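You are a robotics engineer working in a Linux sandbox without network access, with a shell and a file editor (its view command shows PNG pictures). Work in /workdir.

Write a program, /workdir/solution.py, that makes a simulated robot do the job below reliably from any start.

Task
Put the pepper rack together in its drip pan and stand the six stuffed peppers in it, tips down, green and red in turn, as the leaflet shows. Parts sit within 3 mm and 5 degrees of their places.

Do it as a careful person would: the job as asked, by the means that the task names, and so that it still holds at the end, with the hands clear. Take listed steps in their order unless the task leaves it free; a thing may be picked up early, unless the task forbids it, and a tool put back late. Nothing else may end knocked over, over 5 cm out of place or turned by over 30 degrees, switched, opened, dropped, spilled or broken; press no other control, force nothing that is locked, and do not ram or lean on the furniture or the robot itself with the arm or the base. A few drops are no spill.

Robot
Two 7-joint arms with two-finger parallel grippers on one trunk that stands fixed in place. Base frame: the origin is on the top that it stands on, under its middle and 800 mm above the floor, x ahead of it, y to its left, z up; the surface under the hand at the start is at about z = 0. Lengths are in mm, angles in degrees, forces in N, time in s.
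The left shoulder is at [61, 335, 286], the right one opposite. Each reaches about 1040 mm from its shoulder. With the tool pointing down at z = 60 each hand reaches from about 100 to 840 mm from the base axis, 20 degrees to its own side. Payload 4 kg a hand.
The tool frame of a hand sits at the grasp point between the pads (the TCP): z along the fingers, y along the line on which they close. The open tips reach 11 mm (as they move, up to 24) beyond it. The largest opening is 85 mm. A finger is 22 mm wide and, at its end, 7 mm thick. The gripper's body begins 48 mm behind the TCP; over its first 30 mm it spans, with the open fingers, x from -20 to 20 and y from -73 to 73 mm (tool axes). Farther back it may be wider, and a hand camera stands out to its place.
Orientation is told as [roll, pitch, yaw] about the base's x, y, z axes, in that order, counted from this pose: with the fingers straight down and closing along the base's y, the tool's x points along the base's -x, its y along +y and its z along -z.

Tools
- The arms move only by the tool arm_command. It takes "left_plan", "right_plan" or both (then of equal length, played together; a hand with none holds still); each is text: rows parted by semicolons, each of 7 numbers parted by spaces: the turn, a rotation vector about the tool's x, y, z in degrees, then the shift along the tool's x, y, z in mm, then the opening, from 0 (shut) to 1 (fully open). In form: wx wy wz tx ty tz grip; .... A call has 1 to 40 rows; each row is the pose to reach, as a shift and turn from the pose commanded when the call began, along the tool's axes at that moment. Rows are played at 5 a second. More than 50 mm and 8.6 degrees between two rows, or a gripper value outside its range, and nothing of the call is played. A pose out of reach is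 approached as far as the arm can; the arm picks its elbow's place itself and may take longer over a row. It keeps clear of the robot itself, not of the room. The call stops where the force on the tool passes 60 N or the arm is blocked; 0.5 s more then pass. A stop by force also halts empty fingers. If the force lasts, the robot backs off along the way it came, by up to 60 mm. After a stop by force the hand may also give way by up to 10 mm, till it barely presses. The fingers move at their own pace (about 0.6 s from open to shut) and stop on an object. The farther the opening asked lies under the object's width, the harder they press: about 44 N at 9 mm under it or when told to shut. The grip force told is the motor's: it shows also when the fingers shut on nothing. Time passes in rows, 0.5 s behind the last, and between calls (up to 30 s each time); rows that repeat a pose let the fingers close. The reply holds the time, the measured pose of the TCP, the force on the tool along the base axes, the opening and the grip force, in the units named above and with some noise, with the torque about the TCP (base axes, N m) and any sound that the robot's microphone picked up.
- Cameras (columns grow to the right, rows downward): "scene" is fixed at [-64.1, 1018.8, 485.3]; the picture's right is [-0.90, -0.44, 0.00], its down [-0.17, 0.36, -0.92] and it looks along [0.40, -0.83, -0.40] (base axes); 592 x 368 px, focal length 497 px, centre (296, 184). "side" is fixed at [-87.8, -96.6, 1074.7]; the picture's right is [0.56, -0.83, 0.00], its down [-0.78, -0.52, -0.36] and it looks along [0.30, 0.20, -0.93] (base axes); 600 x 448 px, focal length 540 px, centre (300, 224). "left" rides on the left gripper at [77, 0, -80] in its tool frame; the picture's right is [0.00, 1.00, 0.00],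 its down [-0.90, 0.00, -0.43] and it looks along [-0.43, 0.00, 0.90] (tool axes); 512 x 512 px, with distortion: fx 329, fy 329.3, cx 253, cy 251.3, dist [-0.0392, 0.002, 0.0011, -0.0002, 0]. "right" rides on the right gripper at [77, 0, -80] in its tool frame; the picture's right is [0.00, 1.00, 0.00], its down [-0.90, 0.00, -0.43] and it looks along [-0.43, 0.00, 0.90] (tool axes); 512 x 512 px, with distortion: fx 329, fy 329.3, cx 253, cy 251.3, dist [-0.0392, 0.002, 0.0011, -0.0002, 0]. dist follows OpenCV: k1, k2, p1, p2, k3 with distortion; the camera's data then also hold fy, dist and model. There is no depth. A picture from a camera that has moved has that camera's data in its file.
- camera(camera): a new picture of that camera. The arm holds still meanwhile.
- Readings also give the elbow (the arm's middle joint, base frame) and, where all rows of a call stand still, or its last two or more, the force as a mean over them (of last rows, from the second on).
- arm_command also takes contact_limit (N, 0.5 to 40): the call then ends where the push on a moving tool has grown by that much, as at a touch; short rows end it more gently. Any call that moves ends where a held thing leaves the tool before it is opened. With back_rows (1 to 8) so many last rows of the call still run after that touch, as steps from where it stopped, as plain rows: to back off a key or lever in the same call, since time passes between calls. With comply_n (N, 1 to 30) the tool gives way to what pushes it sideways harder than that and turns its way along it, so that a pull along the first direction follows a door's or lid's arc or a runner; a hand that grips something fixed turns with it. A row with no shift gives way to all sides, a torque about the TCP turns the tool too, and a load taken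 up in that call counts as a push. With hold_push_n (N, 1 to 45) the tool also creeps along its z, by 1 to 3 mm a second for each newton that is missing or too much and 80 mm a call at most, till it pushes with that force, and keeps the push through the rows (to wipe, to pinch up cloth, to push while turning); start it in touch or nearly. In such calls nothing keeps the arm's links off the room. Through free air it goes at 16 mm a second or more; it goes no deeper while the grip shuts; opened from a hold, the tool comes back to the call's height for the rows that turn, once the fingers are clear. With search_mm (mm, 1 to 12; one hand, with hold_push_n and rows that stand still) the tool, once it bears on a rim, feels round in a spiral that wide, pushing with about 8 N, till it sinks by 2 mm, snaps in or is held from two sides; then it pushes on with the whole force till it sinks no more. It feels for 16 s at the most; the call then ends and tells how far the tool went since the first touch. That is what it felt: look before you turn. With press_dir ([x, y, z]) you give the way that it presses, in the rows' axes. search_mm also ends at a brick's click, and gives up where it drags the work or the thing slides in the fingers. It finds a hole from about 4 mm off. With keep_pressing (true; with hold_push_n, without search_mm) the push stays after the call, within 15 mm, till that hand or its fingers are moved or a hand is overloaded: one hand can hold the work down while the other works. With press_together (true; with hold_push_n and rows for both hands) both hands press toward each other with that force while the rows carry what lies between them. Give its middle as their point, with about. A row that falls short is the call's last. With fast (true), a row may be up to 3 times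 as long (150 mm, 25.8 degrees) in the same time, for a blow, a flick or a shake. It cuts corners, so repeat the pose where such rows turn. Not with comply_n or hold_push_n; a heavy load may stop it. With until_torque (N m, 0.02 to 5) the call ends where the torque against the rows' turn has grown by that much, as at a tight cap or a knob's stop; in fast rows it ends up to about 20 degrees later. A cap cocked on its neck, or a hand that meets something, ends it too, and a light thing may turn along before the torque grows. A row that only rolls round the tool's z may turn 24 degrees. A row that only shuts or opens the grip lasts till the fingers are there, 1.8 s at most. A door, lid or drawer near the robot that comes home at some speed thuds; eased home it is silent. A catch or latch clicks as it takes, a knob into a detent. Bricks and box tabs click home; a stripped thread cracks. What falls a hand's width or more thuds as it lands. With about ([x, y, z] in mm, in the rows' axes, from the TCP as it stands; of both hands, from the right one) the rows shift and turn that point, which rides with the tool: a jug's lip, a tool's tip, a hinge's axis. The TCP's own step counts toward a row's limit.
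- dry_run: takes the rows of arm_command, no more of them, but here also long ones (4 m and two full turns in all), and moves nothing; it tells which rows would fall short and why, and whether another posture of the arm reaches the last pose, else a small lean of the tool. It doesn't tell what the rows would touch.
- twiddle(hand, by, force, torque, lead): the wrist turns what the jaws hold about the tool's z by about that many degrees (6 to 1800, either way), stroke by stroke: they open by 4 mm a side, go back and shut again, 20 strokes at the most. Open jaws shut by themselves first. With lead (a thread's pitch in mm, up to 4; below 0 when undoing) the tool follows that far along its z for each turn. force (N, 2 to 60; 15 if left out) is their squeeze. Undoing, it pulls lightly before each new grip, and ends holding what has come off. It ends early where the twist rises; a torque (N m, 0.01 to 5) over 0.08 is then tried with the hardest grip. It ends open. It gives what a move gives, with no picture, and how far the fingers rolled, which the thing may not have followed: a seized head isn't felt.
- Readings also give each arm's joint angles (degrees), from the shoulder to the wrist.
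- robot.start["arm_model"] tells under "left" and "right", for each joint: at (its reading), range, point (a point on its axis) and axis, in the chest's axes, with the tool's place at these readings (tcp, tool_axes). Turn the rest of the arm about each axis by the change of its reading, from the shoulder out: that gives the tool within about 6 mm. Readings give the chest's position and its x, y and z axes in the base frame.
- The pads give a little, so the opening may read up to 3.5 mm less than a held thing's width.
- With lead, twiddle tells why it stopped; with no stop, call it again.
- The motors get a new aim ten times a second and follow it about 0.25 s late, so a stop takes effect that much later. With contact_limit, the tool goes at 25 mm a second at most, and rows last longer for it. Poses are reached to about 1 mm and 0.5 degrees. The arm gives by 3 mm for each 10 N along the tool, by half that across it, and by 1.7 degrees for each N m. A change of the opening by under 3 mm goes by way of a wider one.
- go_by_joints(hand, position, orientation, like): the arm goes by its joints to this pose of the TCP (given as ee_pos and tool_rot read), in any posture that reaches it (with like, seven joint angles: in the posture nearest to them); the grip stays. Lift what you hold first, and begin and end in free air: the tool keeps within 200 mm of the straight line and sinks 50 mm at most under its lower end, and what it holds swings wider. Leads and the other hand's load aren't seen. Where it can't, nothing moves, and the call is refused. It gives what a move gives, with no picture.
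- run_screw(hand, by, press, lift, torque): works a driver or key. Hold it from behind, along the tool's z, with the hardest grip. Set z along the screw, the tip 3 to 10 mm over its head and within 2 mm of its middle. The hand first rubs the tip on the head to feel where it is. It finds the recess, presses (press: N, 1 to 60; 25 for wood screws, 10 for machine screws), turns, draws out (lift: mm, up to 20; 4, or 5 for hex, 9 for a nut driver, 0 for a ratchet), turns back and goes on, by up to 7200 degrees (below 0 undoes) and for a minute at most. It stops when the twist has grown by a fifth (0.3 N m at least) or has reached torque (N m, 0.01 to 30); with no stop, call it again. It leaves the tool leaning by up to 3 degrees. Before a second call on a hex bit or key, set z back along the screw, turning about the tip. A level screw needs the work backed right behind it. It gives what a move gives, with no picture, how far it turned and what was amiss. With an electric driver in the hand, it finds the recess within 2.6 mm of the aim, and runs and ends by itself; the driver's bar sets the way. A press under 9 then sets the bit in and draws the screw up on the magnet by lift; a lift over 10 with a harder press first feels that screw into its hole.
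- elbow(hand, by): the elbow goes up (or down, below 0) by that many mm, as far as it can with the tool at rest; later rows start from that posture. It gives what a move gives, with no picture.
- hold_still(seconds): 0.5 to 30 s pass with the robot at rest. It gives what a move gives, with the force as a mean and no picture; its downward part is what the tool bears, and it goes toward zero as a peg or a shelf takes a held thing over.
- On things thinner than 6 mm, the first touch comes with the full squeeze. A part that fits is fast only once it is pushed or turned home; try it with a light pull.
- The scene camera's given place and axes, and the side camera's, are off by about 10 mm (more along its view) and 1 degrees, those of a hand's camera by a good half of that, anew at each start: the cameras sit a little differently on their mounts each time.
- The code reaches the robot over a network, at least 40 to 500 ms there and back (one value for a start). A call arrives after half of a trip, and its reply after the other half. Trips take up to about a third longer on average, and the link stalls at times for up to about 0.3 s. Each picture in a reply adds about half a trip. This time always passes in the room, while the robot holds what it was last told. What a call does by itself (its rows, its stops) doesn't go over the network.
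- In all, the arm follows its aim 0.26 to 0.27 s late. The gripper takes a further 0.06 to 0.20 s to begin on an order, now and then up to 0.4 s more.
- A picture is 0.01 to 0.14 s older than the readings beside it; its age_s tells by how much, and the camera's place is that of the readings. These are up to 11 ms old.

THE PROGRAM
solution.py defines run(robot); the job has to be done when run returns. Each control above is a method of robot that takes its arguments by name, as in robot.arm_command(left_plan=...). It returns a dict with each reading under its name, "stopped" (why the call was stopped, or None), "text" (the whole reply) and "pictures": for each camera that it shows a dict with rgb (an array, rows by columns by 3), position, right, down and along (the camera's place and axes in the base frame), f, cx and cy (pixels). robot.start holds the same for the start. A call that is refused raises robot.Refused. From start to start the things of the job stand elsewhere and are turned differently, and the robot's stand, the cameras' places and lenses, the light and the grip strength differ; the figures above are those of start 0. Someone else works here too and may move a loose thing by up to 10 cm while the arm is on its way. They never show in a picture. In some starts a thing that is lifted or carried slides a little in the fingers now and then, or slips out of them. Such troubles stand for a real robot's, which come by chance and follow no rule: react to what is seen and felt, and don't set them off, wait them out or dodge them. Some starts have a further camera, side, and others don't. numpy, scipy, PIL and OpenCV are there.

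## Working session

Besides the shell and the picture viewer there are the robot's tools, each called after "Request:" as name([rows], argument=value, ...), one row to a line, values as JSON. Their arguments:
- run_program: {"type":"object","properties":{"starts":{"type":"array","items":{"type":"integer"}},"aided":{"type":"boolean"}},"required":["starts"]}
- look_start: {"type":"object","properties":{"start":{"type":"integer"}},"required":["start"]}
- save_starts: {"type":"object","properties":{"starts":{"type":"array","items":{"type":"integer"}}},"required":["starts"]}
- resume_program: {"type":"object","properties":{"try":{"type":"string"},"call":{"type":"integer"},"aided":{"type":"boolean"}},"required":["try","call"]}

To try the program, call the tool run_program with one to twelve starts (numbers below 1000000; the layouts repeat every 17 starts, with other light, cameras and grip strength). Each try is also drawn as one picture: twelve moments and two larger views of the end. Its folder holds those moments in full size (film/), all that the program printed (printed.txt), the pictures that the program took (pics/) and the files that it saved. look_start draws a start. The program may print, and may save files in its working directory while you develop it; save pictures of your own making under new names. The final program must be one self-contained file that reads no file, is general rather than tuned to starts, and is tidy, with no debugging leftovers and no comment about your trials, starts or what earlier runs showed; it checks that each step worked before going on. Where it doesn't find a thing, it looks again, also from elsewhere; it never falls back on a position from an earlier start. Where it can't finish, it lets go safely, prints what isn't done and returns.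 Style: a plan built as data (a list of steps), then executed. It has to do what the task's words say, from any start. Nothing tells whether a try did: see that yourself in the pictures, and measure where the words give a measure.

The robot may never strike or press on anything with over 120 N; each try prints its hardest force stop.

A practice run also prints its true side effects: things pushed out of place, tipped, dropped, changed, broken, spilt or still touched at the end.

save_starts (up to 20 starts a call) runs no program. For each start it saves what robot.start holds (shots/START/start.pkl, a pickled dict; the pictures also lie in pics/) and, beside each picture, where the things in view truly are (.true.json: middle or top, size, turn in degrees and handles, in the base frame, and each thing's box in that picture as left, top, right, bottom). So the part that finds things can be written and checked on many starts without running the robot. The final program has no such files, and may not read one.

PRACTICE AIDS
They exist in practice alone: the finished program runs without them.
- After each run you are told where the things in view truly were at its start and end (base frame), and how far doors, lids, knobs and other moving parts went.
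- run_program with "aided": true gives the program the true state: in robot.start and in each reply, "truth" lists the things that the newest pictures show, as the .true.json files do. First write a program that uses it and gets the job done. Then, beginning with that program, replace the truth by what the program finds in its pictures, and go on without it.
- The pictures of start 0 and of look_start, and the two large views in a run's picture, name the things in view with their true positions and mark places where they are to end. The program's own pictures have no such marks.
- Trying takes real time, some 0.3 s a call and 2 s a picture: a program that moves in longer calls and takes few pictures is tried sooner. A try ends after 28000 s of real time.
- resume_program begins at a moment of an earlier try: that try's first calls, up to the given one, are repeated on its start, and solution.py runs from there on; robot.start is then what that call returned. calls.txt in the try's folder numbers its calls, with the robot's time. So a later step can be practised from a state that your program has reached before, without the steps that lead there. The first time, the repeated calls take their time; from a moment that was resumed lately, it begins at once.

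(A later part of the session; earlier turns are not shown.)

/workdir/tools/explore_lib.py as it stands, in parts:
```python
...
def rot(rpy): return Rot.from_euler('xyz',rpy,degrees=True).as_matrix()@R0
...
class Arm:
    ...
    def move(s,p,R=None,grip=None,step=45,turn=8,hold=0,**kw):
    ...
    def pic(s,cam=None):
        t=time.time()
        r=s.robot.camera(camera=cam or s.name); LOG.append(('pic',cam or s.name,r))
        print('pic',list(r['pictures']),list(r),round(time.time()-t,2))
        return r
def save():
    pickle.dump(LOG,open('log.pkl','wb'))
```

Request:
run_program(starts=[0], aided=true)

```text
start 0: the program ran to its end; ended at 25 s after 18 calls; force stops 0; side effects: none; picture: runs/002_start0/film.png
truly, at the start (base frame, mm): drip pan middle [294.0, 104.0, 10.0], turned -157.0 degrees; rack leg middle [193.0, 507.0, 44.0], turned -78.0 degrees; rack leg middle [213.0, 409.0, 44.0], turned -78.0 degrees; holed rack plate middle [311.0, 481.0, 22.0], turned -78.0 degrees; green stuffed pepper middle [270.0, -148.0, 24.0], turned -101.0 degrees; red stuffed pepper middle [256.0, -222.0, 24.0], turned -101.0 degrees; green stuffed pepper middle [369.0, -244.0, 24.0], turned -101.0 degrees; red stuffed pepper middle [242.0, -296.0, 24.0], turned -101.0 degrees; green stuffed pepper middle [355.0, -317.0, 24.0], turned -101.0 degrees; red stuffed pepper middle [383.0, -170.0, 24.0], turned -101.0 degrees; pepper board middle [316.0, -237.0, 6.0], turned -101.0 degrees; leaflet middle [519.0, 463.0, 133.0], turned -90.0 degrees
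truly, at the end (base frame, mm): drip pan middle [294.0, 104.0, 10.0], turned -157.0 degrees; rack leg middle [193.0, 507.0, 44.0], turned -78.0 degrees; rack leg middle [213.0, 409.0, 44.0], turned -78.0 degrees; holed rack plate middle [311.0, 481.0, 22.0], turned -78.0 degrees; green stuffed pepper middle [270.0, -148.0, 24.0], turned -101.0 degrees; red stuffed pepper middle [256.0, -222.0, 24.0], turned -101.0 degrees; green stuffed pepper middle [369.0, -244.0, 24.0], turned -101.0 degrees; red stuffed pepper middle [242.0, -296.0, 24.0], turned -101.0 degrees; green stuffed pepper middle [355.0, -317.0, 24.0], turned -101.0 degrees; red stuffed pepper middle [383.0, -170.0, 24.0], turned -101.0 degrees; pepper board middle [316.0, -237.0, 6.0], turned -101.0 degrees; rack board middle [262.0, 471.0, 13.0], turned -78.0 degrees; leaflet middle [519.0, 463.0, 133.0], turned -90.0 degrees
: [5.0, 44.0]}, {'name': 'pepper board', 'centre': [316.0, -237.0, 6.0], 'size': [250.0, 250.0, 11.0], 'yaw': -101.0, 'tilt': 0, 'foot_top_z': [0.0, 11.0]}, {'name': 'leaflet', 'centre': [519.0, 463.0, 133.0], 'size': [420.0, 193.0, 265.0], 'yaw': -90.0, 'tilt': 0, 'foot_top_z': [0.0, 265.0]}]}
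pic ['left'] ['stopped', 'text', 'taken', 'truth', 'pictures'] 1.58
taken
move left [328.9 104.  194.8] [ 0.  25.4  0. ] -> [330.2, 104.0, 195.6] [-0.2, 25.5, -0.2] None F [-1.1, -0.9, 1.5] w 85.3 0.0 [6.2, 33.9, -35.4, 94.9, 2.7, 76.5, 139.0] [] t 3.0 1.6
pic ['left'] ['stopped', 'text', 'taken', 'truth', 'pictures'] 1.6
move left [437.3 164.7  64.7] [-0.  25.4 23. ] -> [434.9, 163.2, 63.8] [0.3, 25.6, 23.2] None F [0.2, 0.8, -0.3] w 85.3 0.1 [-1.9, 49.2, -24.9, 91.7, 2.5, 61.9, 137.0] [] t 5.8 2.19
pic ['left'] ['stopped', 'text', 'taken', 'truth', 'pictures'] 1.79
move left [187.1  58.7  73.5] [ 0.   0.4 23. ] -> [190.4, 60.6, 72.4] [-0.4, 0.4, 23.0] None F [-0.1, 0.0, -0.6] w 85.3 0.1 [55.0, 24.8, -10.9, 132.0, 10.3, 23.6, 82.6] [] t 8.9 2.82
pic ['left'] ['stopped', 'text', 'taken', 'truth', 'pictures'] 1.6
move left [300 200 300] [0. 0. 0.] -> [298.0, 197.9, 301.5] [0.0, 0.0, 0.3] None F [-0.2, 0.0, 0.3] w 85.3 0.2 [18.8, -3.6, -9.3, 111.1, -0.6, 72.4, 151.9] [] t 11.7 2.49
move left [275.3 470.  227.4] [ 0.  15.4  0. ] -> [276.5, 470.1, 227.4] [-0.1, 15.4, -0.1] None F [0.0, -0.3, 0.0] w 85.3 0.1 [91.8, -33.6, 91.1, 116.0, 32.3, 82.9, 165.1] [] t 15.6 4.16
pic ['left'] ['stopped', 'text', 'taken', 'truth', 'pictures'] 1.77
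move left [201.3 466.1 140.7] [  0.    0.4 -78. ] -> [219.4, 468.7, 160.5] [-1.7, 3.9, -60.4] None F [1.3, 0.5, -0.3] w 85.3 0.1 [96.0, -75.5, 50.6, 138.7, 48.0, 106.3, 175.4] [] t 18.5 2.9
pic ['left'] ['stopped', 'text', 'taken', 'truth', 'pictures'] 1.91
move left [260 400 300] [0. 0. 0.] -> [259.2, 399.0, 300.6] [0.1, 0.0, -0.1] None F [0.1, 0.0, -0.3] w 85.3 0.0 [81.4, -42.5, 48.4, 119.7, 30.4, 91.4, 139.3] [] t 21.3 2.91
move right [ 350.9 -237.   194.7] [ 0.  25.4  0. ] -> [350.2, -236.2, 194.2] [0.0, 25.4, 0.0] None F [-0.3, 0.0, 0.1] w 85.0 0.2 [-15.8, 32.6, -42.2, 100.4, 10.6, 78.4, 149.7] [] t 22.9 1.85
pic ['right'] ['stopped', 'text', 'taken', 'truth', 'pictures'] 1.44
move right [ 403.4 -250.7   64.7] [  0.   25.4 -11. ] -> [403.6, -250.7, 64.4] [0.1, 25.4, -11.0] None F [0.1, 0.0, -0.8] w 85.0 0.0 [-14.9, 48.7, -34.1, 98.8, 15.9, 63.3, 144.1] [] t 24.9 1.94
pic ['right'] ['stopped', 'text', 'taken', 'truth', 'pictures'] 2.09
```

```bash
cd /workdir && ls -R runs | head -50; cut -c1-700 runs/002_start0/printed.txt | sed -n 2,30p; cut -c1-200 runs/002_start0/calls.txt | head
```

```text
runs:
002_start0

runs/002_start0:
calls.txt
film
film.png
log.pkl
pics
printed.txt
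solution.py

runs/002_start0/film:
00_0s.png
01_0s.png
02_6s.png
03_6s.png
04_12s.png
05_12s.png
06_19s.png
07_19s.png
08_25s.png
09_25s.png
10_25s.png
11_25s.png

runs/002_start0/pics:
000_left.json
000_left.png
000_right.json
000_right.png
000_scene.json
000_scene.png
000_side.json
000_side.png
002_left.json
002_left.png
004_left.json
004_left.png
007_left.json
007_left.png
009_left.json
009_left.png
013_left.json
013_left.png
016_left.json
016_left.png
019_right.json
019_right.png
022_right.json
move left [380 100 250] [0. 0. 0.] -> [378.9, 100.3, 250.4] [0.1, -0.2, 0.0] None F [0.2, -0.8, 0.2] w 85.3 0.1 [9.5, 18.2, -34.4, 99.3, 11.3, 65.9, 132.8] [] t 1.1 1.03
time_s: 1.1
left_ee_pos: [378.9, 100.3, 250.4]
left_tool_rot: [0.1, -0.2, 0.0]
left_ft_force: [0.2, -0.8, 0.2]
left_wrist_torque: [-0.02, -0.04, -0.01]
left_width: 85.3
left_finger_force: 0.1
left_joint angles: [9.5, 18.2, -34.4, 99.3, 11.3, 65.9, 132.8]
left_elbow: [187.8, 318.1, 687.4]
right_ee_pos: [426.5, -171.8, 336.4]
right_tool_rot: [0.0, 0.0, 0.0]
right_ft_force: [-0.4, -0.3, -0.5]
right_wrist_torque: [0.0, 0.04, -0.02]
right_width: 85.0
right_finger_force: 0.2
right_joint angles: [-10.4, 17.3, -45.7, 86.0, 12.4, 81.9, 144.3]
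right_elbow: [174.3, -360.7, 689.1]
left joints allow a turn about the tool's z of: [100.0, -330.0]
chest position: [0.1, -0.2, 285.8]
chest axes: [[1.0, 0.0, 0.0], [0.0, 1.0, 0.0], [0.0, 0.0, 1.0]]
{'stopped': None, 'time_s': 1.1, 'left_ee_pos': [378.9, 100.3, 250.4], 'left_tool_rot': [0.1, -0.2, 0.0], 'left_ft_force': [0.2, -0.8, 0.2], 'left_wrist_torque': [-0.02, -0.04, -0.01], 'left_width': 85.3, 'left_finger_force': 0.1, 'left_joint angles': [9.5, 18.2, -34.4, 99.3, 11.3, 65.9, 132.8], 'left_elbow': [187.8, 318.1, 687.4], 'right_ee_pos': [426.5, -171.8, 336.4], 'right_tool_rot': [0.0, 0.0, 0.0], 'right_ft_force': [-0.4, -0.3, -0.5], 'right_wrist_torque': [0.0, 0.04, -0.02], 'right_width': 85.0, 'right_finger_force': 0.2, 'right_joint angles': [-10.4, 17.3, -45.7, 86.0, 12.4, 81.9, 144.3], 'right_elbow': [174.3, -360.7, 689.1], "left joints allow a turn about the tool's z of": [100.
pic ['left'] ['stopped', 'text', 'taken', 'truth', 'pictures'] 1.58
taken
move left [328.9 104.  194.8] [ 0.  25.4  0. ] -> [330.2, 104.0, 195.6] [-0.2, 25.5, -0.2] None F [-1.1, -0.9, 1.5] w 85.3 0.0 [6.2, 33.9, -35.4, 94.9, 2.7, 76.5, 139.0] [] t 3.0 1.6
pic ['left'] ['stopped', 'text', 'taken', 'truth', 'pictures'] 1.6
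move left [437.3 164.7  64.7] [-0.  25.4 23. ] -> [434.9, 163.2, 63.8] [0.3, 25.6, 23.2] None F [0.2, 0.8, -0.3] w 85.3 0.1 [-1.9, 49.2, -24.9, 91.7, 2.5, 61.9, 137.0] [] t 5.8 2.19
pic ['left'] ['stopped', 'text', 'taken', 'truth', 'pictures'] 1.79
move left [187.1  58.7  73.5] [ 0.   0.4 23. ] -> [190.4, 60.6, 72.4] [-0.4, 0.4, 23.0] None F [-0.1, 0.0, -0.6] w 85.3 0.1 [55.0, 24.8, -10.9, 132.0, 10.3, 23.6, 82.6] [] t 8.9 2.82
1 1.1 s arm_command
2 1.3 s camera
3 3.0 s arm_command
4 3.3 s camera
5 5.8 s arm_command
6 6.0 s camera
7 8.9 s arm_command
8 9.2 s camera
9 11.7 s arm_command
10 15.6 s arm_command
```

```bash
cd /workdir && cat > tools/mont.py <<'EOF'
import sys
from PIL import Image, ImageDraw
def mont(files,out,cols=3,scale=1.0):
    ims=[Image.open(f).convert('RGB') for f in files]
    W=int(max(i.width for i in ims)*scale); H=int(max(i.height for i in ims)*scale)
    M=Image.new('RGB',(W*min(cols,len(ims)),H*((len(ims)+cols-1)//cols)))
    for k,(f,im) in enumerate(zip(files,ims)):
        if scale!=1: im=im.resize((int(im.width*scale),int(im.height*scale)),Image.LANCZOS)
        ImageDraw.Draw(im).text((4,4),f.split('/')[-1],fill=(255,255,0))
        M.paste(im,((k%cols)*W,(k//cols)*H))
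    M.save(out)
if __name__=='__main__':
    mont(sys.argv[4:],sys.argv[1],int(sys.argv[2]),float(sys.argv[3]))
EOF
cd runs/002_start0/pics; python3 /workdir/tools/mont.py /workdir/view/a.png 3 1.2 004_left.png 007_left.png 009_left.png 013_left.png 016_left.png 022_right.png
```

```text
(no output)
```

View /workdir/view/a.png

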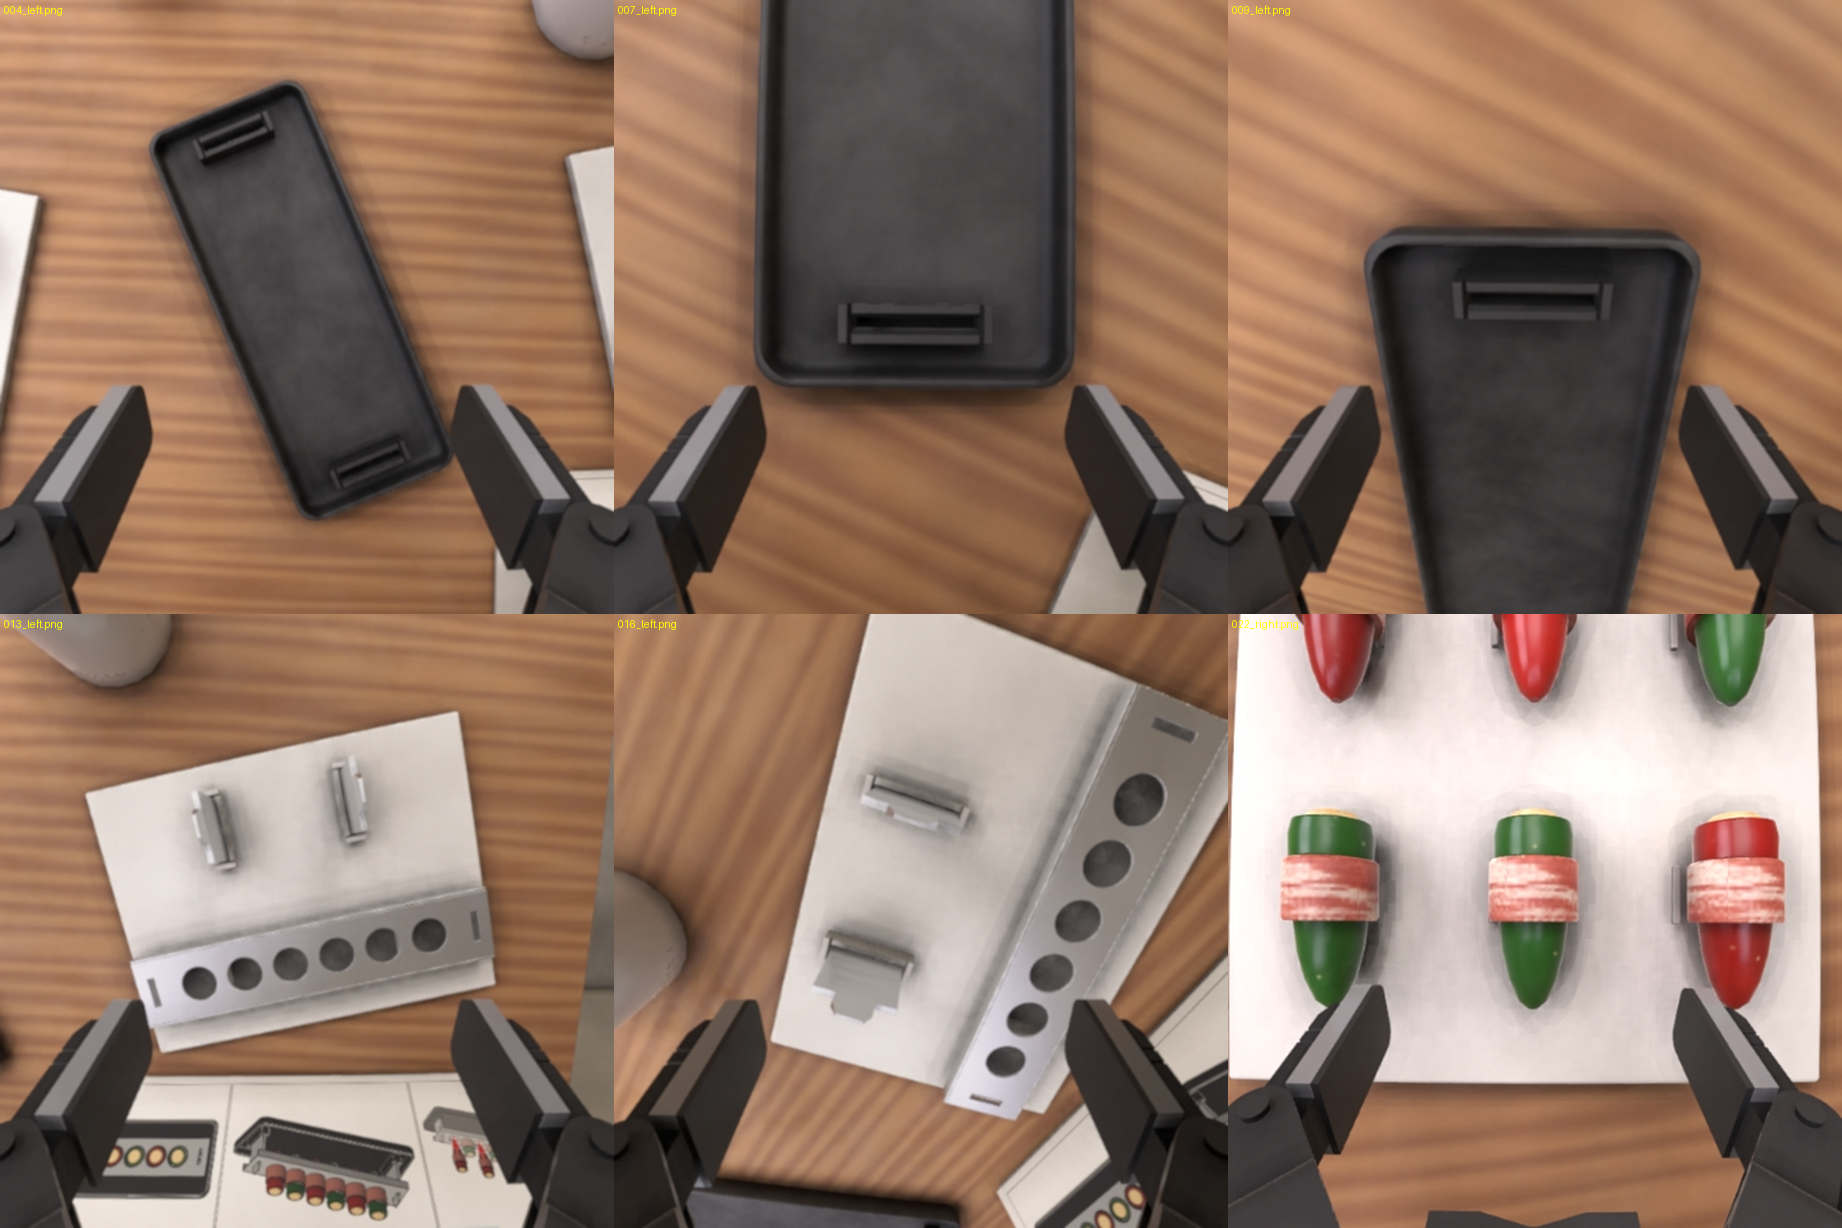

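Request:
save_starts(starts=[17,18,19,20,21,22,23,24,25,26,27,28,29,30,31,32,33,1004,2013,5014])

```text
shots/17: start.pkl, pics/000_scene.true.json, pics/000_right.true.json, pics/000_left.true.json, pics/000_side.true.json
shots/18: start.pkl, pics/000_scene.true.json, pics/000_right.true.json, pics/000_left.true.json, pics/000_side.true.json
shots/19: start.pkl, pics/000_scene.true.json, pics/000_right.true.json, pics/000_left.true.json, pics/000_side.true.json
shots/20: start.pkl, pics/000_scene.true.json, pics/000_right.true.json, pics/000_left.true.json, pics/000_side.true.json
shots/21: start.pkl, pics/000_scene.true.json, pics/000_right.true.json, pics/000_left.true.json, pics/000_side.true.json
shots/22: start.pkl, pics/000_scene.true.json, pics/000_right.true.json, pics/000_left.true.json, pics/000_side.true.json
shots/23: start.pkl, pics/000_scene.true.json, pics/000_right.true.json, pics/000_left.true.json, pics/000_side.true.json
shots/24: start.pkl, pics/000_scene.true.json, pics/000_right.true.json, pics/000_left.true.json, pics/000_side.true.json
shots/25: start.pkl, pics/000_scene.true.json, pics/000_right.true.json, pics/000_left.true.json, pics/000_side.true.json
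shots/26: start.pkl, pics/000_scene.true.json, pics/000_right.true.json, pics/000_left.true.json, pics/000_side.true.json
shots/27: start.pkl, pics/000_scene.true.json, pics/000_right.true.json, pics/000_left.true.json, pics/000_side.true.json
shots/28: start.pkl, pics/000_scene.true.json, pics/000_right.true.json, pics/000_left.true.json, pics/000_side.true.json
shots/29: start.pkl, pics/000_scene.true.json, pics/000_right.true.json, pics/000_left.true.json, pics/000_side.true.json
shots/30: start.pkl, pics/000_scene.true.json, pics/000_right.true.json, pics/000_left.true.json, pics/000_side.true.json
shots/31: start.pkl, pics/000_scene.true.json, pics/000_right.true.json, pics/000_left.true.json, pics/000_side.true.json
shots/32: start.pkl, pics/000_scene.true.json, pics/000_right.true.json, pics/000_left.true.json, pics/000_side.true.json
shots/33: start.pkl, pics/000_scene.true.json, pics/000_right.true.json, pics/000_left.true.json, pics/000_side.true.json
shots/1004: start.pkl, pics/000_scene.true.json, pics/000_right.true.json, pics/000_left.true.json, pics/000_side.true.json
shots/2013: start.pkl, pics/000_scene.true.json, pics/000_right.true.json, pics/000_left.true.json, pics/000_side.true.json
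shots/5014: start.pkl, pics/000_scene.true.json, pics/000_right.true.json, pics/000_left.true.json, pics/000_side.true.json
```

```bash
cd /workdir && python3 - <<'EOF'
import pickle,os,json,glob
from PIL import Image, ImageDraw
S=sorted(int(x) for x in os.listdir('shots'))
M=Image.new('RGB',(256*8,256*5))
for i,s in enumerate(S):
    d=pickle.load(open(f'shots/{s}/start.pkl','rb'))
    th={}
    for f in glob.glob(f'shots/{s}/pics/*.true.json'):
        for t in json.load(open(f))['things']: th[t['name']]=t
    p=d['pictures']['left']; q=d['pictures']['right']
    g=lambda n:(th[n]['centre'],th[n]['yaw'],th[n]['tilt']) if n in th else None
    print(s,s%17,len(d['pictures']),p['f'],p['cx'],p['cy'],p['dist'][0],q['f'],g('drip pan'),g('holed rack plate'))
    c='left' if i%2 else 'right'
    im=Image.fromarray(d['pictures'][c]['rgb']).resize((256,256)); ImageDraw.Draw(im).text((3,3),f'{s} {c}',fill=(255,255,0))
    M.paste(im,(i%8*256,i//8*256))
M.save('view/a.png')
EOF
```

```text
0 0 4 329.0 253.0 251.3 -0.0392 329.0 ([294.0, 104.0, 10.0], -157.0, 0) ([311.0, 481.0, 22.0], -78.0, 0)
1 1 4 329.0 253.0 251.3 -0.0392 329.0 ([354.0, 120.0, 10.0], 135.0, 0) ([442.0, 477.0, 22.0], -92.0, 0)
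2 2 4 329.0 253.0 251.3 -0.0392 329.0 ([450.0, 89.0, 10.0], -176.0, 0) ([369.0, 433.0, 22.0], -86.0, 0)
3 3 4 329.0 253.0 251.3 -0.0392 329.0 ([289.0, 66.0, 10.0], -10.0, 0) ([350.0, 358.0, 22.0], -84.0, 0)
4 4 4 329.0 253.0 251.3 -0.0392 329.0 ([431.0, 6.0, 10.0], 131.0, 0) ([320.0, 485.0, 10.0], 176.0, 9)
5 5 4 329.0 253.0 251.3 -0.0392 329.0 ([457.0, 79.0, 10.0], -179.0, 0) ([430.0, 373.0, 22.0], -102.0, 0)
6 6 4 329.0 253.0 251.3 -0.0392 329.0 ([247.0, 102.0, 10.0], -138.0, 0) ([347.0, 477.0, 22.0], -88.0, 0)
7 7 4 329.0 253.0 251.3 -0.0392 329.0 ([371.0, 71.0, 10.0], -5.0, 0) ([214.0, 202.0, 6.0], 175.0, 0)
8 8 4 329.0 253.0 251.3 -0.0392 329.0 ([505.0, 51.0, 10.0], 158.0, 0) ([434.0, 360.0, 22.0], -94.0, 0)
9 9 4 329.0 253.0 251.3 -0.0392 329.0 ([396.0, 36.0, 10.0], 147.0, 0) ([349.0, 442.0, 22.0], -77.0, 0)
10 10 4 329.0 253.0 251.3 -0.0392 329.0 ([483.0, -93.0, 10.0], 59.0, 0) ([306.0, 56.0, 6.0], -7.0, 0)
11 11 4 329.0 253.0 251.3 -0.0392 329.0 ([385.0, 100.0, 10.0], -29.0, 0) ([465.0, 455.0, 22.0], -89.0, 0)
12 12 4 329.0 253.0 251.3 -0.0392 329.0 ([450.0, 101.0, 10.0], 11.0, 0) ([368.0, 229.0, 6.0], -6.0, 0)
13 13 4 329.0 253.0 251.3 -0.0392 329.0 ([502.0, 106.0, 10.0], 41.0, 0) ([309.0, 470.0, 14.0], 171.0, 0)
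14 14 4 329.0 253.0 251.3 -0.0392 329.0 ([233.0, 29.0, 10.0], -90.0, 0) ([366.0, 180.0, 15.0], 98.0, 4)
15 15 4 329.0 253.0 251.3 -0.0392 329.0 ([328.0, -40.0, 10.0], 94.0, 0) ([400.0, 298.0, 22.0], -90.0, 0)
16 16 4 329.0 253.0 251.3 -0.0392 329.0 ([414.0, 76.0, 10.0], 169.0, 0) ([423.0, 431.0, 22.0], -99.0, 0)
17 0 4 329.0 253.0 251.3 -0.0392 329.0 ([294.0, 104.0, 10.0], -157.0, 0) ([311.0, 481.0, 22.0], -78.0, 0)
18 1 4 329.0 253.0 251.3 -0.0392 329.0 ([354.0, 120.0, 10.0], 135.0, 0) ([442.0, 477.0, 22.0], -92.0, 0)
19 2 4 329.0 253.0 251.3 -0.0392 329.0 ([450.0, 89.0, 10.0], -176.0, 0) ([369.0, 432.0, 22.0], -86.0, 0)
20 3 4 329.0 253.0 251.3 -0.0392 329.0 ([289.0, 66.0, 10.0], -10.0, 0) ([350.0, 358.0, 22.0], -84.0, 0)
21 4 4 329.0 253.0 251.3 -0.0392 329.0 ([431.0, 6.0, 10.0], 131.0, 0) ([320.0, 485.0, 10.0], 176.0, 9)
22 5 4 329.0 253.0 251.3 -0.0392 329.0 ([457.0, 79.0, 10.0], -179.0, 0) ([430.0, 373.0, 22.0], -102.0, 0)
23 6 4 329.0 253.0 251.3 -0.0392 329.0 ([247.0, 102.0, 10.0], -138.0, 0) ([347.0, 477.0, 22.0], -88.0, 0)
24 7 4 329.0 253.0 251.3 -0.0392 329.0 ([371.0, 71.0, 10.0], -5.0, 0) ([214.0, 202.0, 6.0], 175.0, 0)
25 8 4 329.0 253.0 251.3 -0.0392 329.0 ([505.0, 51.0, 10.0], 158.0, 0) ([434.0, 360.0, 22.0], -94.0, 0)
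26 9 4 329.0 253.0 251.3 -0.0392 329.0 ([396.0, 36.0, 10.0], 147.0, 0) ([349.0, 442.0, 22.0], -77.0, 0)
27 10 4 329.0 253.0 251.3 -0.0392 329.0 ([483.0, -93.0, 10.0], 59.0, 0) ([306.0, 56.0, 6.0], -7.0, 0)
28 11 4 329.0 253.0 251.3 -0.0392 329.0 ([385.0, 100.0, 10.0], -29.0, 0) ([465.0, 455.0, 22.0], -89.0, 0)
29 12 4 329.0 253.0 251.3 -0.0392 329.0 ([450.0, 100.0, 10.0], 11.0, 0) ([368.0, 229.0, 6.0], -6.0, 0)
30 13 4 329.0 253.0 251.3 -0.0392 329.0 ([502.0, 106.0, 10.0], 41.0, 0) ([309.0, 470.0, 14.0], 171.0, 0)
31 14 4 329.0 253.0 251.3 -0.0392 329.0 ([233.0, 29.0, 10.0], -90.0, 0) ([366.0, 180.0, 15.0], 98.0, 4)
32 15 4 329.0 253.0 251.3 -0.0392 329.0 ([328.0, -40.0, 10.0], 94.0, 0) ([400.0, 298.0, 22.0], -90.0, 0)
33 16 4 329.0 253.0 251.3 -0.0392 329.0 ([414.0, 76.0, 10.0], 169.0, 0) ([423.0, 431.0, 22.0], -99.0, 0)
1004 1 4 329.0 253.0 251.3 -0.0392 329.0 ([354.0, 120.0, 10.0], 135.0, 0) ([442.0, 477.0, 22.0], -92.0, 0)
2013 7 4 329.0 253.0 251.3 -0.0392 329.0 ([371.0, 71.0, 10.0], -5.0, 0) ([214.0, 202.0, 6.0], 175.0, 0)
5014 16 4 329.0 253.0 251.3 -0.0392 329.0 ([414.0, 76.0, 10.0], 169.0, 0) ([423.0, 431.0, 22.0], -99.0, 0)
```

View /workdir/view/a.png

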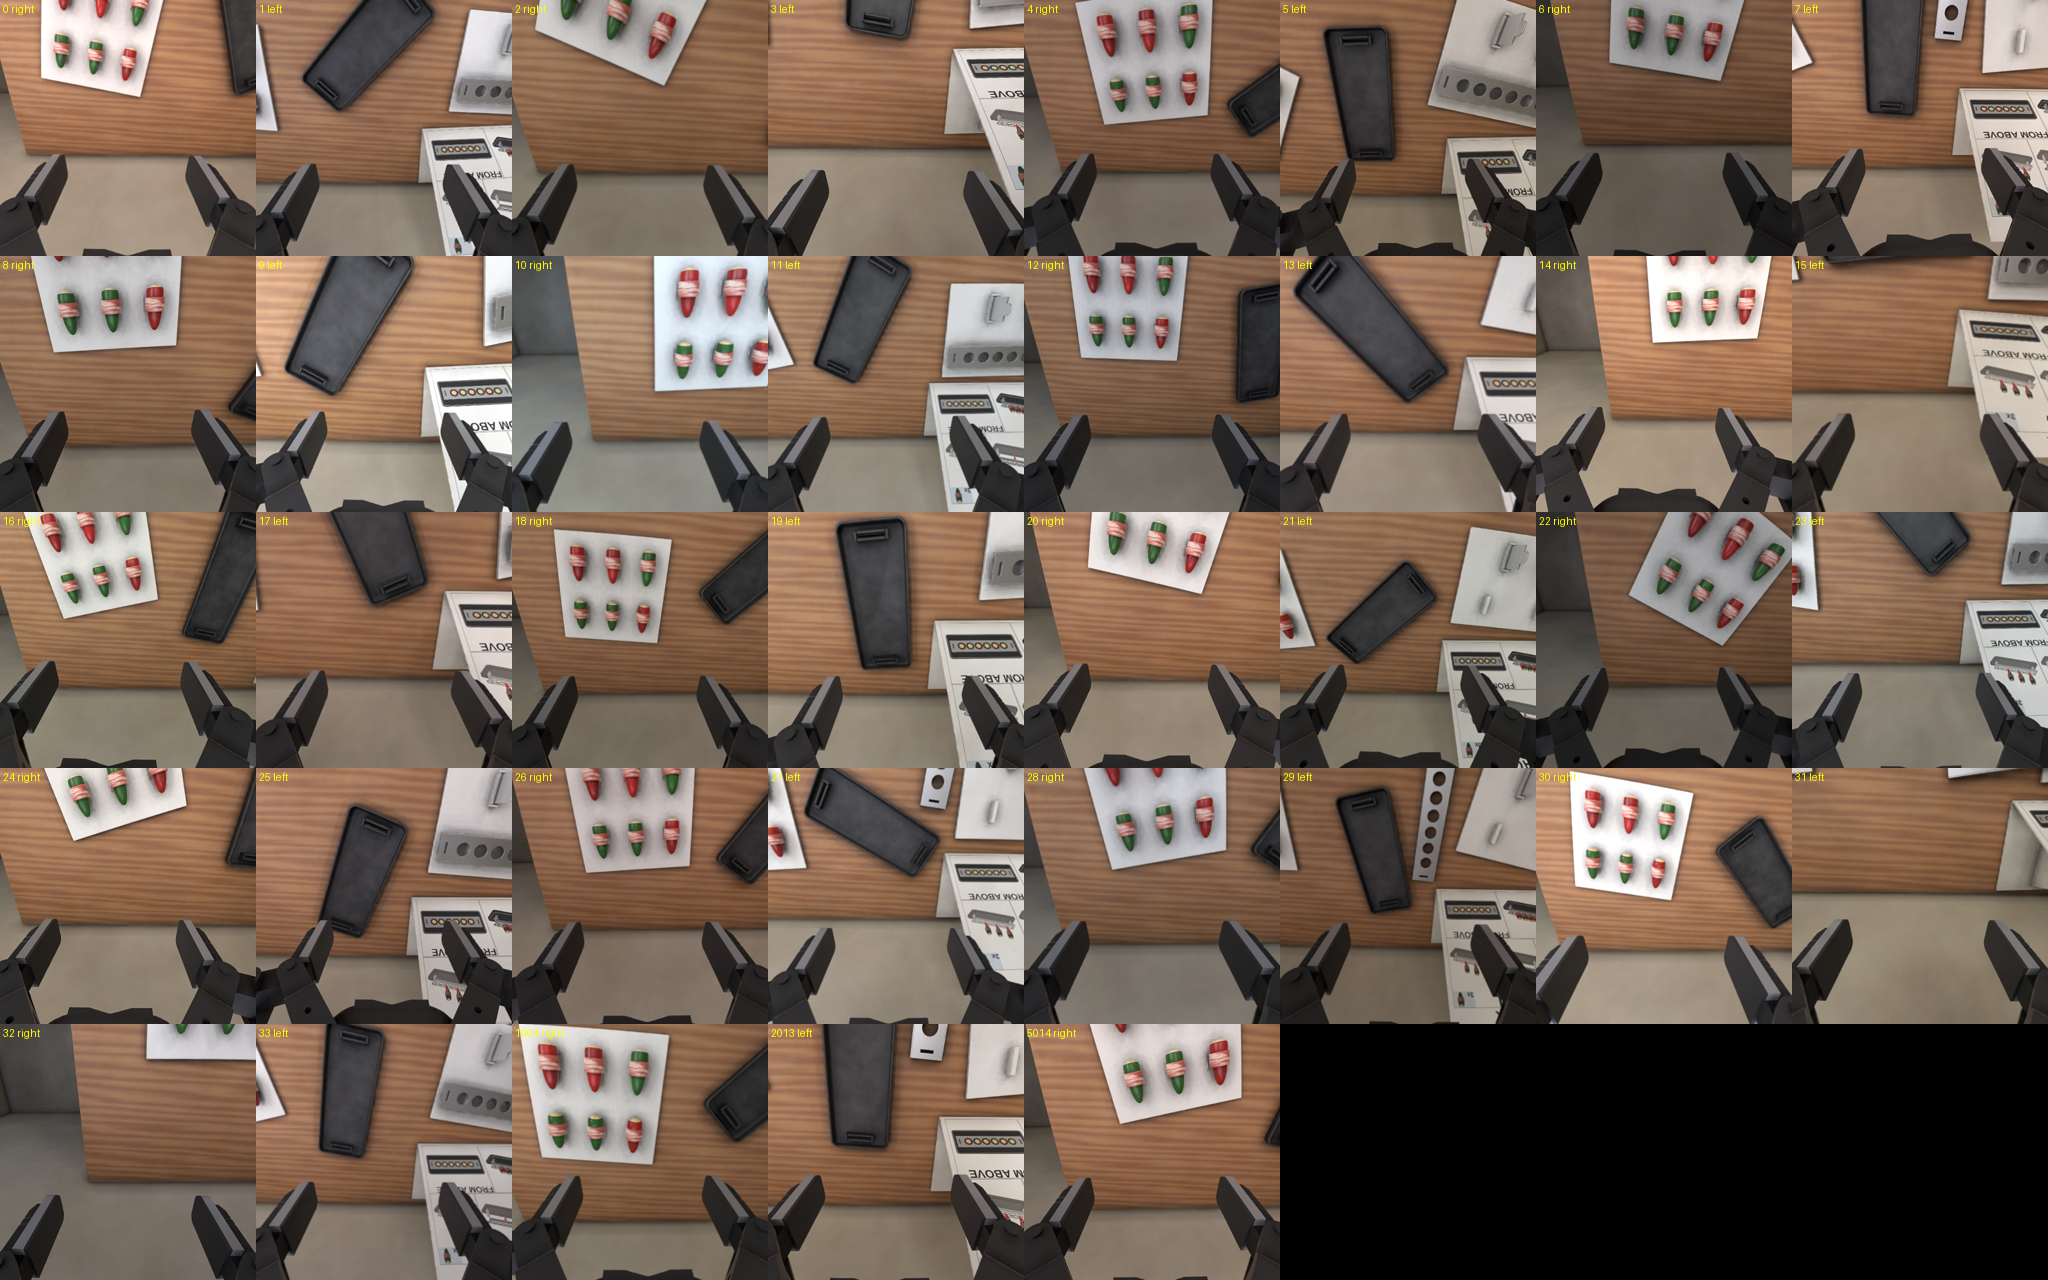

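```bash
cd /workdir && cat > tools/chk.py <<'EOF'
import pickle,os,numpy as np
from explore_lib import rot
from scipy.spatial.transform import Rotation as Rot
np.set_printoptions(precision=3,suppress=True,linewidth=200)
for h in('left','right'):
    A=[]
    for s in sorted(int(x) for x in os.listdir('shots')):
        d=pickle.load(open(f'shots/{s}/start.pkl','rb')); p=d['pictures'][h]
        R=rot(d[h+'_tool_rot']); C=np.c_[p['right'],p['down'],p['along']]
        A.append(np.r_[R.T@(p['position']-d[h+'_ee_pos']),(R.T@C).T.ravel()])
    A=np.array(A); print(h,A.mean(0),'\n',A.std(0))
L=pickle.load(open('runs/002_start0/log.pkl','rb'))
for a,b in zip(L,L[1:]):
    if b[0]=='pic':
        h=b[1]; d=a[2]; p=b[2]['pictures'][h]; R=rot(d[h+'_tool_rot']); C=np.c_[p['right'],p['down'],p['along']]
        print(R.T@(p['position']-d[h+'_ee_pos']),(R.T@C).T.ravel(),p['age_s'])
# arm model across starts
for s in (0,1,2,3):
    d=pickle.load(open(f'shots/{s}/start.pkl','rb'))
    for h in ('left','right'):
        m=d['arm_model'][h]; P=np.array(m['point']); print(s,h,np.linalg.norm(np.diff(P,axis=0),axis=1),np.linalg.norm(P[-1]-m['tcp']),np.array(m['tcp'])+d['chest position']-d[h+'_ee_pos'])
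EOF
python3 tools/chk.py
```

```text
left [ 76.927   0.068 -79.878  -0.      1.      0.     -0.903  -0.     -0.43   -0.43   -0.      0.903] 
 [0.585 0.406 0.223 0.001 0.    0.001 0.    0.001 0.001 0.001 0.001 0.   ]
right [ 77.025  -0.041 -79.703   0.      1.     -0.     -0.903  -0.     -0.43   -0.43    0.      0.903] 
 [0.4   0.32  0.262 0.001 0.    0.001 0.    0.001 0.001 0.001 0.001 0.   ]
[ 77.021   0.04  -80.169] [-0.001  1.     0.004 -0.904  0.    -0.427 -0.427 -0.004  0.904] 0.106
[ 77.611  -0.202 -79.092] [-0.002  1.     0.002 -0.903 -0.001 -0.43  -0.43  -0.002  0.903] 0.127
[ 77.27   -0.041 -79.742] [-0.002  1.     0.001 -0.903 -0.001 -0.43  -0.43  -0.002  0.903] 0.124
[ 77.442   0.029 -79.863] [-0.     1.     0.001 -0.904  0.    -0.429 -0.428 -0.001  0.904] 0.098
[ 77.198  -0.232 -79.556] [-0.001  1.    -0.003 -0.903 -0.003 -0.43  -0.43   0.002  0.903] 0.097
[ 77.207  -0.454 -79.855] [-0.001  1.     0.004 -0.902  0.001 -0.432 -0.432 -0.004  0.902] 0.108
[ 76.845   0.3   -79.305] [-0.001  1.     0.003 -0.903  0.    -0.43  -0.43  -0.004  0.903] 0.13
[ 76.9     0.369 -80.385] [-0.001  1.     0.004 -0.903  0.    -0.431 -0.431 -0.004  0.903] 0.102
0 left [128.411 210.52  210.503 208.458 106.023 167.4  ] 142.1 [-0.1  0.   0. ]
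0 right [128.413 210.512 210.47  208.459 105.99  167.4  ] 142.10007037295938 [0.2 0.  0. ]
1 left [128.414 210.516 210.428 208.573 105.909 167.4  ] 142.1 [-0.1  0.2  0. ]
1 right [128.411 210.504 210.496 208.527 105.91  167.4  ] 142.10007037295935 [0.2 0.4 0. ]
2 left [128.414 210.534 210.431 208.538 105.854 167.5  ] 142.0 [ 0.3 -0.1  0. ]
2 right [128.414 210.503 210.464 208.525 105.921 167.5  ] 142.0 [0.  0.  0.1]
3 left [128.412 210.5   210.487 208.44  105.967 167.5  ] 142.0 [0.  0.2 0.1]
3 right [128.414 210.46  210.531 208.498 105.928 167.5  ] 142.00003521126322 [-0.2  0.2  0.2]
```

```bash
cd /workdir && cat tools/explore_lib.py | sed "s/print('pic',list(r\['pictures'\]),list(r),round(time.time()-t,2))/print('pic',r['pictures'][cam or s.name]['position'],r['pictures'][cam or s.name]['along'])/" > tools/e2.py && mv tools/e2.py tools/explore_lib.py; cat tools/explore_lib.py > solution.py; cat >> solution.py <<'EOF'
def run(robot):
    L=Arm(robot,'left'); Rr=Arm(robot,'right')
    def look(A,pt,dist,yaw,tilt=0,roll=0):
        R=rot([roll,25.4+tilt,yaw]); along=R@np.array([-.43,0,.903])
        c=np.array(pt)-dist*along
        A.move(c-R@np.array([77,0,-80]),R,hold=3); A.pic()
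    r=robot.dry_run(left_plan='0 0 0 240 300 190 1; 0 0 -90 240 300 190 1;0 0 -170 240 300 190 1'); print(r)
    r=robot.dry_run(left_plan='0 0 0 40 0 0 1'); print(r)
    Rr.move([380,-330,330])
    look(L,[294,104,0],300,0)
    for i in range(3):
        r=robot.hold_still(seconds=0.5); print(r['left_ee_pos'],r['left_tool_rot']); L.pic()
    look(L,[294,104,0],260,23,-25)
    look(L,[294,104,0],280,110,-25)
    look(L,[294,104,0],400,110,0)
    look(L,[294,104,0],280,200,-25)
    look(L,[406,152,10],140,203,-25)
    look(L,[406,152,10],130,113,-15)
    look(L,[406,152,10],130,23,0)
    L.move([350,250,320],rot([0,0,0]))
    look(L,[290,470,0],330,10,-5)
    look(L,[311,481,20],200,12,0)
    look(L,[336,364,28],140,12,-10)
    L.move([330,330,250],rot([0,0,12]))
    look(L,[213,409,50],170,102,-35,0)
    look(L,[280,460,20],300,102,-25)
    L.move([330,400,380],rot([0,0,60]))
    look(Rr,[294,104,0],300,0)
    look(Rr,[294,104,0],280,110,-25)
    look(Rr,[294,104,0],280,200,-25)
    look(Rr,[316,-237,20],280,170,-15)
    look(Rr,[316,-237,20],250,80,-15)
    look(Rr,[383,-170,24],135,80,-5)
    look(Rr,[383,-170,24],135,-11,0)
    save()
EOF
```

```text
(no output)
```

Request:
run_program(starts=[0])

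```text
start 0: the program ran to its end; ended at 75 s after 52 calls; force stops 0; side effects: none; picture: runs/004_start0/film.png
truly, at the start (base frame, mm): drip pan middle [294.0, 104.0, 10.0], turned -157.0 degrees; rack leg middle [193.0, 507.0, 44.0], turned -78.0 degrees; rack leg middle [213.0, 409.0, 44.0], turned -78.0 degrees; holed rack plate middle [311.0, 481.0, 22.0], turned -78.0 degrees; green stuffed pepper middle [270.0, -148.0, 24.0], turned -101.0 degrees; red stuffed pepper middle [256.0, -222.0, 24.0], turned -101.0 degrees; green stuffed pepper middle [369.0, -244.0, 24.0], turned -101.0 degrees; red stuffed pepper middle [242.0, -296.0, 24.0], turned -101.0 degrees; green stuffed pepper middle [355.0, -317.0, 24.0], turned -101.0 degrees; red stuffed pepper middle [383.0, -170.0, 24.0], turned -101.0 degrees; pepper board middle [316.0, -237.0, 6.0], turned -101.0 degrees; leaflet middle [519.0, 463.0, 133.0], turned -90.0 degrees
truly, at the end (base frame, mm): drip pan middle [294.0, 104.0, 10.0], turned -157.0 degrees; rack leg middle [193.0, 507.0, 44.0], turned -78.0 degrees; rack leg middle [213.0, 409.0, 44.0], turned -78.0 degrees; holed rack plate middle [311.0, 481.0, 22.0], turned -78.0 degrees; green stuffed pepper middle [270.0, -148.0, 24.0], turned -101.0 degrees; red stuffed pepper middle [256.0, -222.0, 24.0], turned -101.0 degrees; green stuffed pepper middle [369.0, -244.0, 24.0], turned -101.0 degrees; red stuffed pepper middle [242.0, -296.0, 24.0], turned -101.0 degrees; green stuffed pepper middle [355.0, -317.0, 24.0], turned -101.0 degrees; red stuffed pepper middle [383.0, -170.0, 24.0], turned -101.0 degrees; pepper board middle [316.0, -237.0, 6.0], turned -101.0 degrees; leaflet middle [519.0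, 463.0, 133.0], turned -90.0 degrees; rack board middle [262.0, 471.0, 13.0], turned -78.0 degrees
12.] -> [329.2, 330.5, 250.6] [0.2, -0.4, 12.0] None F [-0.3, 0.3, -0.2] w 85.3 0.2 [-64.8, 44.9, -111.4, 117.8, 41.8, 84.2, 108.7] [] t 45.9 2.23
move left [214.7 400.8 123.1] [  0.   -9.6 102. ] -> [226.6, 393.8, 134.8] [1.1, -8.7, 94.4] None F [0.0, -0.1, 0.0] w 85.3 0.1 [-78.4, 21.0, -87.9, 144.9, 42.2, 46.5, 42.6] [] t 49.1 3.58
pic [234.4 305.8 202.3] [-0.061   0.5568 -0.8284]
move left [290.5 410.4 211.3] [  0.    0.4 102. ] -> [291.2, 410.4, 211.6] [-0.1, 0.3, 102.0] None F [0.2, 0.0, 0.0] w 85.3 0.0 [-94.4, 29.5, -100.7, 125.9, 32.3, 63.8, 54.8] [] t 51.4 2.15
pic [306.2 335.2 291.7] [-0.087   0.4144 -0.9059]
move left [330 400 380] [ 0.  0. 60.] -> [329.9, 399.4, 379.2] [-0.3, 0.0, 60.0] None F [0.3, 0.1, 0.0] w 85.3 0.0 [-84.9, 34.8, -116.9, 96.6, 31.1, 99.0, 88.8] [] t 53.7 1.78
move right [328.9 104.  194.8] [ 0.  25.4  0. ] -> [329.1, 103.6, 193.8] [0.1, 25.6, 0.0] None F [0.2, 0.0, -0.4] w 85.0 0.1 [26.1, 53.8, -49.3, 64.5, 14.8, 86.5, 112.8] [] t 57.4 2.95
pic [294.5 103.8 299.2] [-2.e-03 -8.e-04 -1.e+00]
move right [308.4  64.4 173.1] [ -0.    0.4 110. ] -> [309.0, 64.1, 174.1] [-0.2, 0.5, 109.9] None F [0.4, -0.5, 0.3] w 85.0 0.1 [18.9, 71.2, -100.6, 92.5, 70.7, 99.7, 175.1] [] t 61.9 4.2
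pic [334.8  -7.2 254.6] [-0.1408  0.397  -0.907 ]
move right [333.6 118.4 173.1] [   0.     0.4 -160. ] -> [308.5, 67.2, 172.9] [-0.1, 0.3, 115.3] None F [-0.3, -0.5, -0.1] w 85.0 0.0 [24.3, 84.2, -117.4, 92.4, 82.3, 117.3, 175.3] [] t 63.6 1.56
pic [341.4  -1.5 253.5] [-0.1796  0.3835 -0.906 ]
move right [ 327.3 -239.   197.8] [  0.   10.4 170. ] -> [308.0, 61.6, 174.5] [-0.5, 0.4, 116.1] None F [0.1, 0.8, 0.8] w 85.0 0.0 [23.7, 83.9, -117.5, 93.6, 81.8, 117.3, 175.4] [] t 65.0 1.16
pic [341.4  -6.8 254.6] [-0.1806  0.3824 -0.9062]
move right [ 315.4 -240.6  168.9] [ 0.  10.4 80. ] -> [313.9, -240.6, 169.9] [-0.2, 10.4, 79.9] None F [0.6, 0.4, 0.7] w 85.0 0.0 [-21.4, 68.1, -110.3, 123.2, 56.1, 103.0, 152.5] [] t 68.2 3.11
pic [ 303. -301.  262.] [ 0.0481  0.2538 -0.9661]
move right [ 388.6 -138.1   56.7] [ 0.  20.4 80. ] -> [387.9, -139.7, 54.9] [0.2, 20.6, 80.1] None F [0.4, 0.8, -0.4] w 85.0 0.0 [0.3, 77.5, -84.2, 102.2, 71.3, 101.0, 158.8] [] t 70.7 2.22
pic [ 381.1 -182.5  156.7] [ 0.0107  0.0832 -0.9965]
move right [ 417.4 -176.7   53.7] [  0.   25.4 -11. ] -> [419.1, -176.7, 53.7] [-0.1, 25.3, -11.3] None F [-0.3, 1.1, 0.2] w 85.0 0.1 [-21.7, 77.1, -79.5, 92.4, 52.4, 84.8, 103.9] [] t 74.9 3.61
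pic [ 384.5 -169.3  158.7] [ 0.0017 -0.0044 -1.    ]
```

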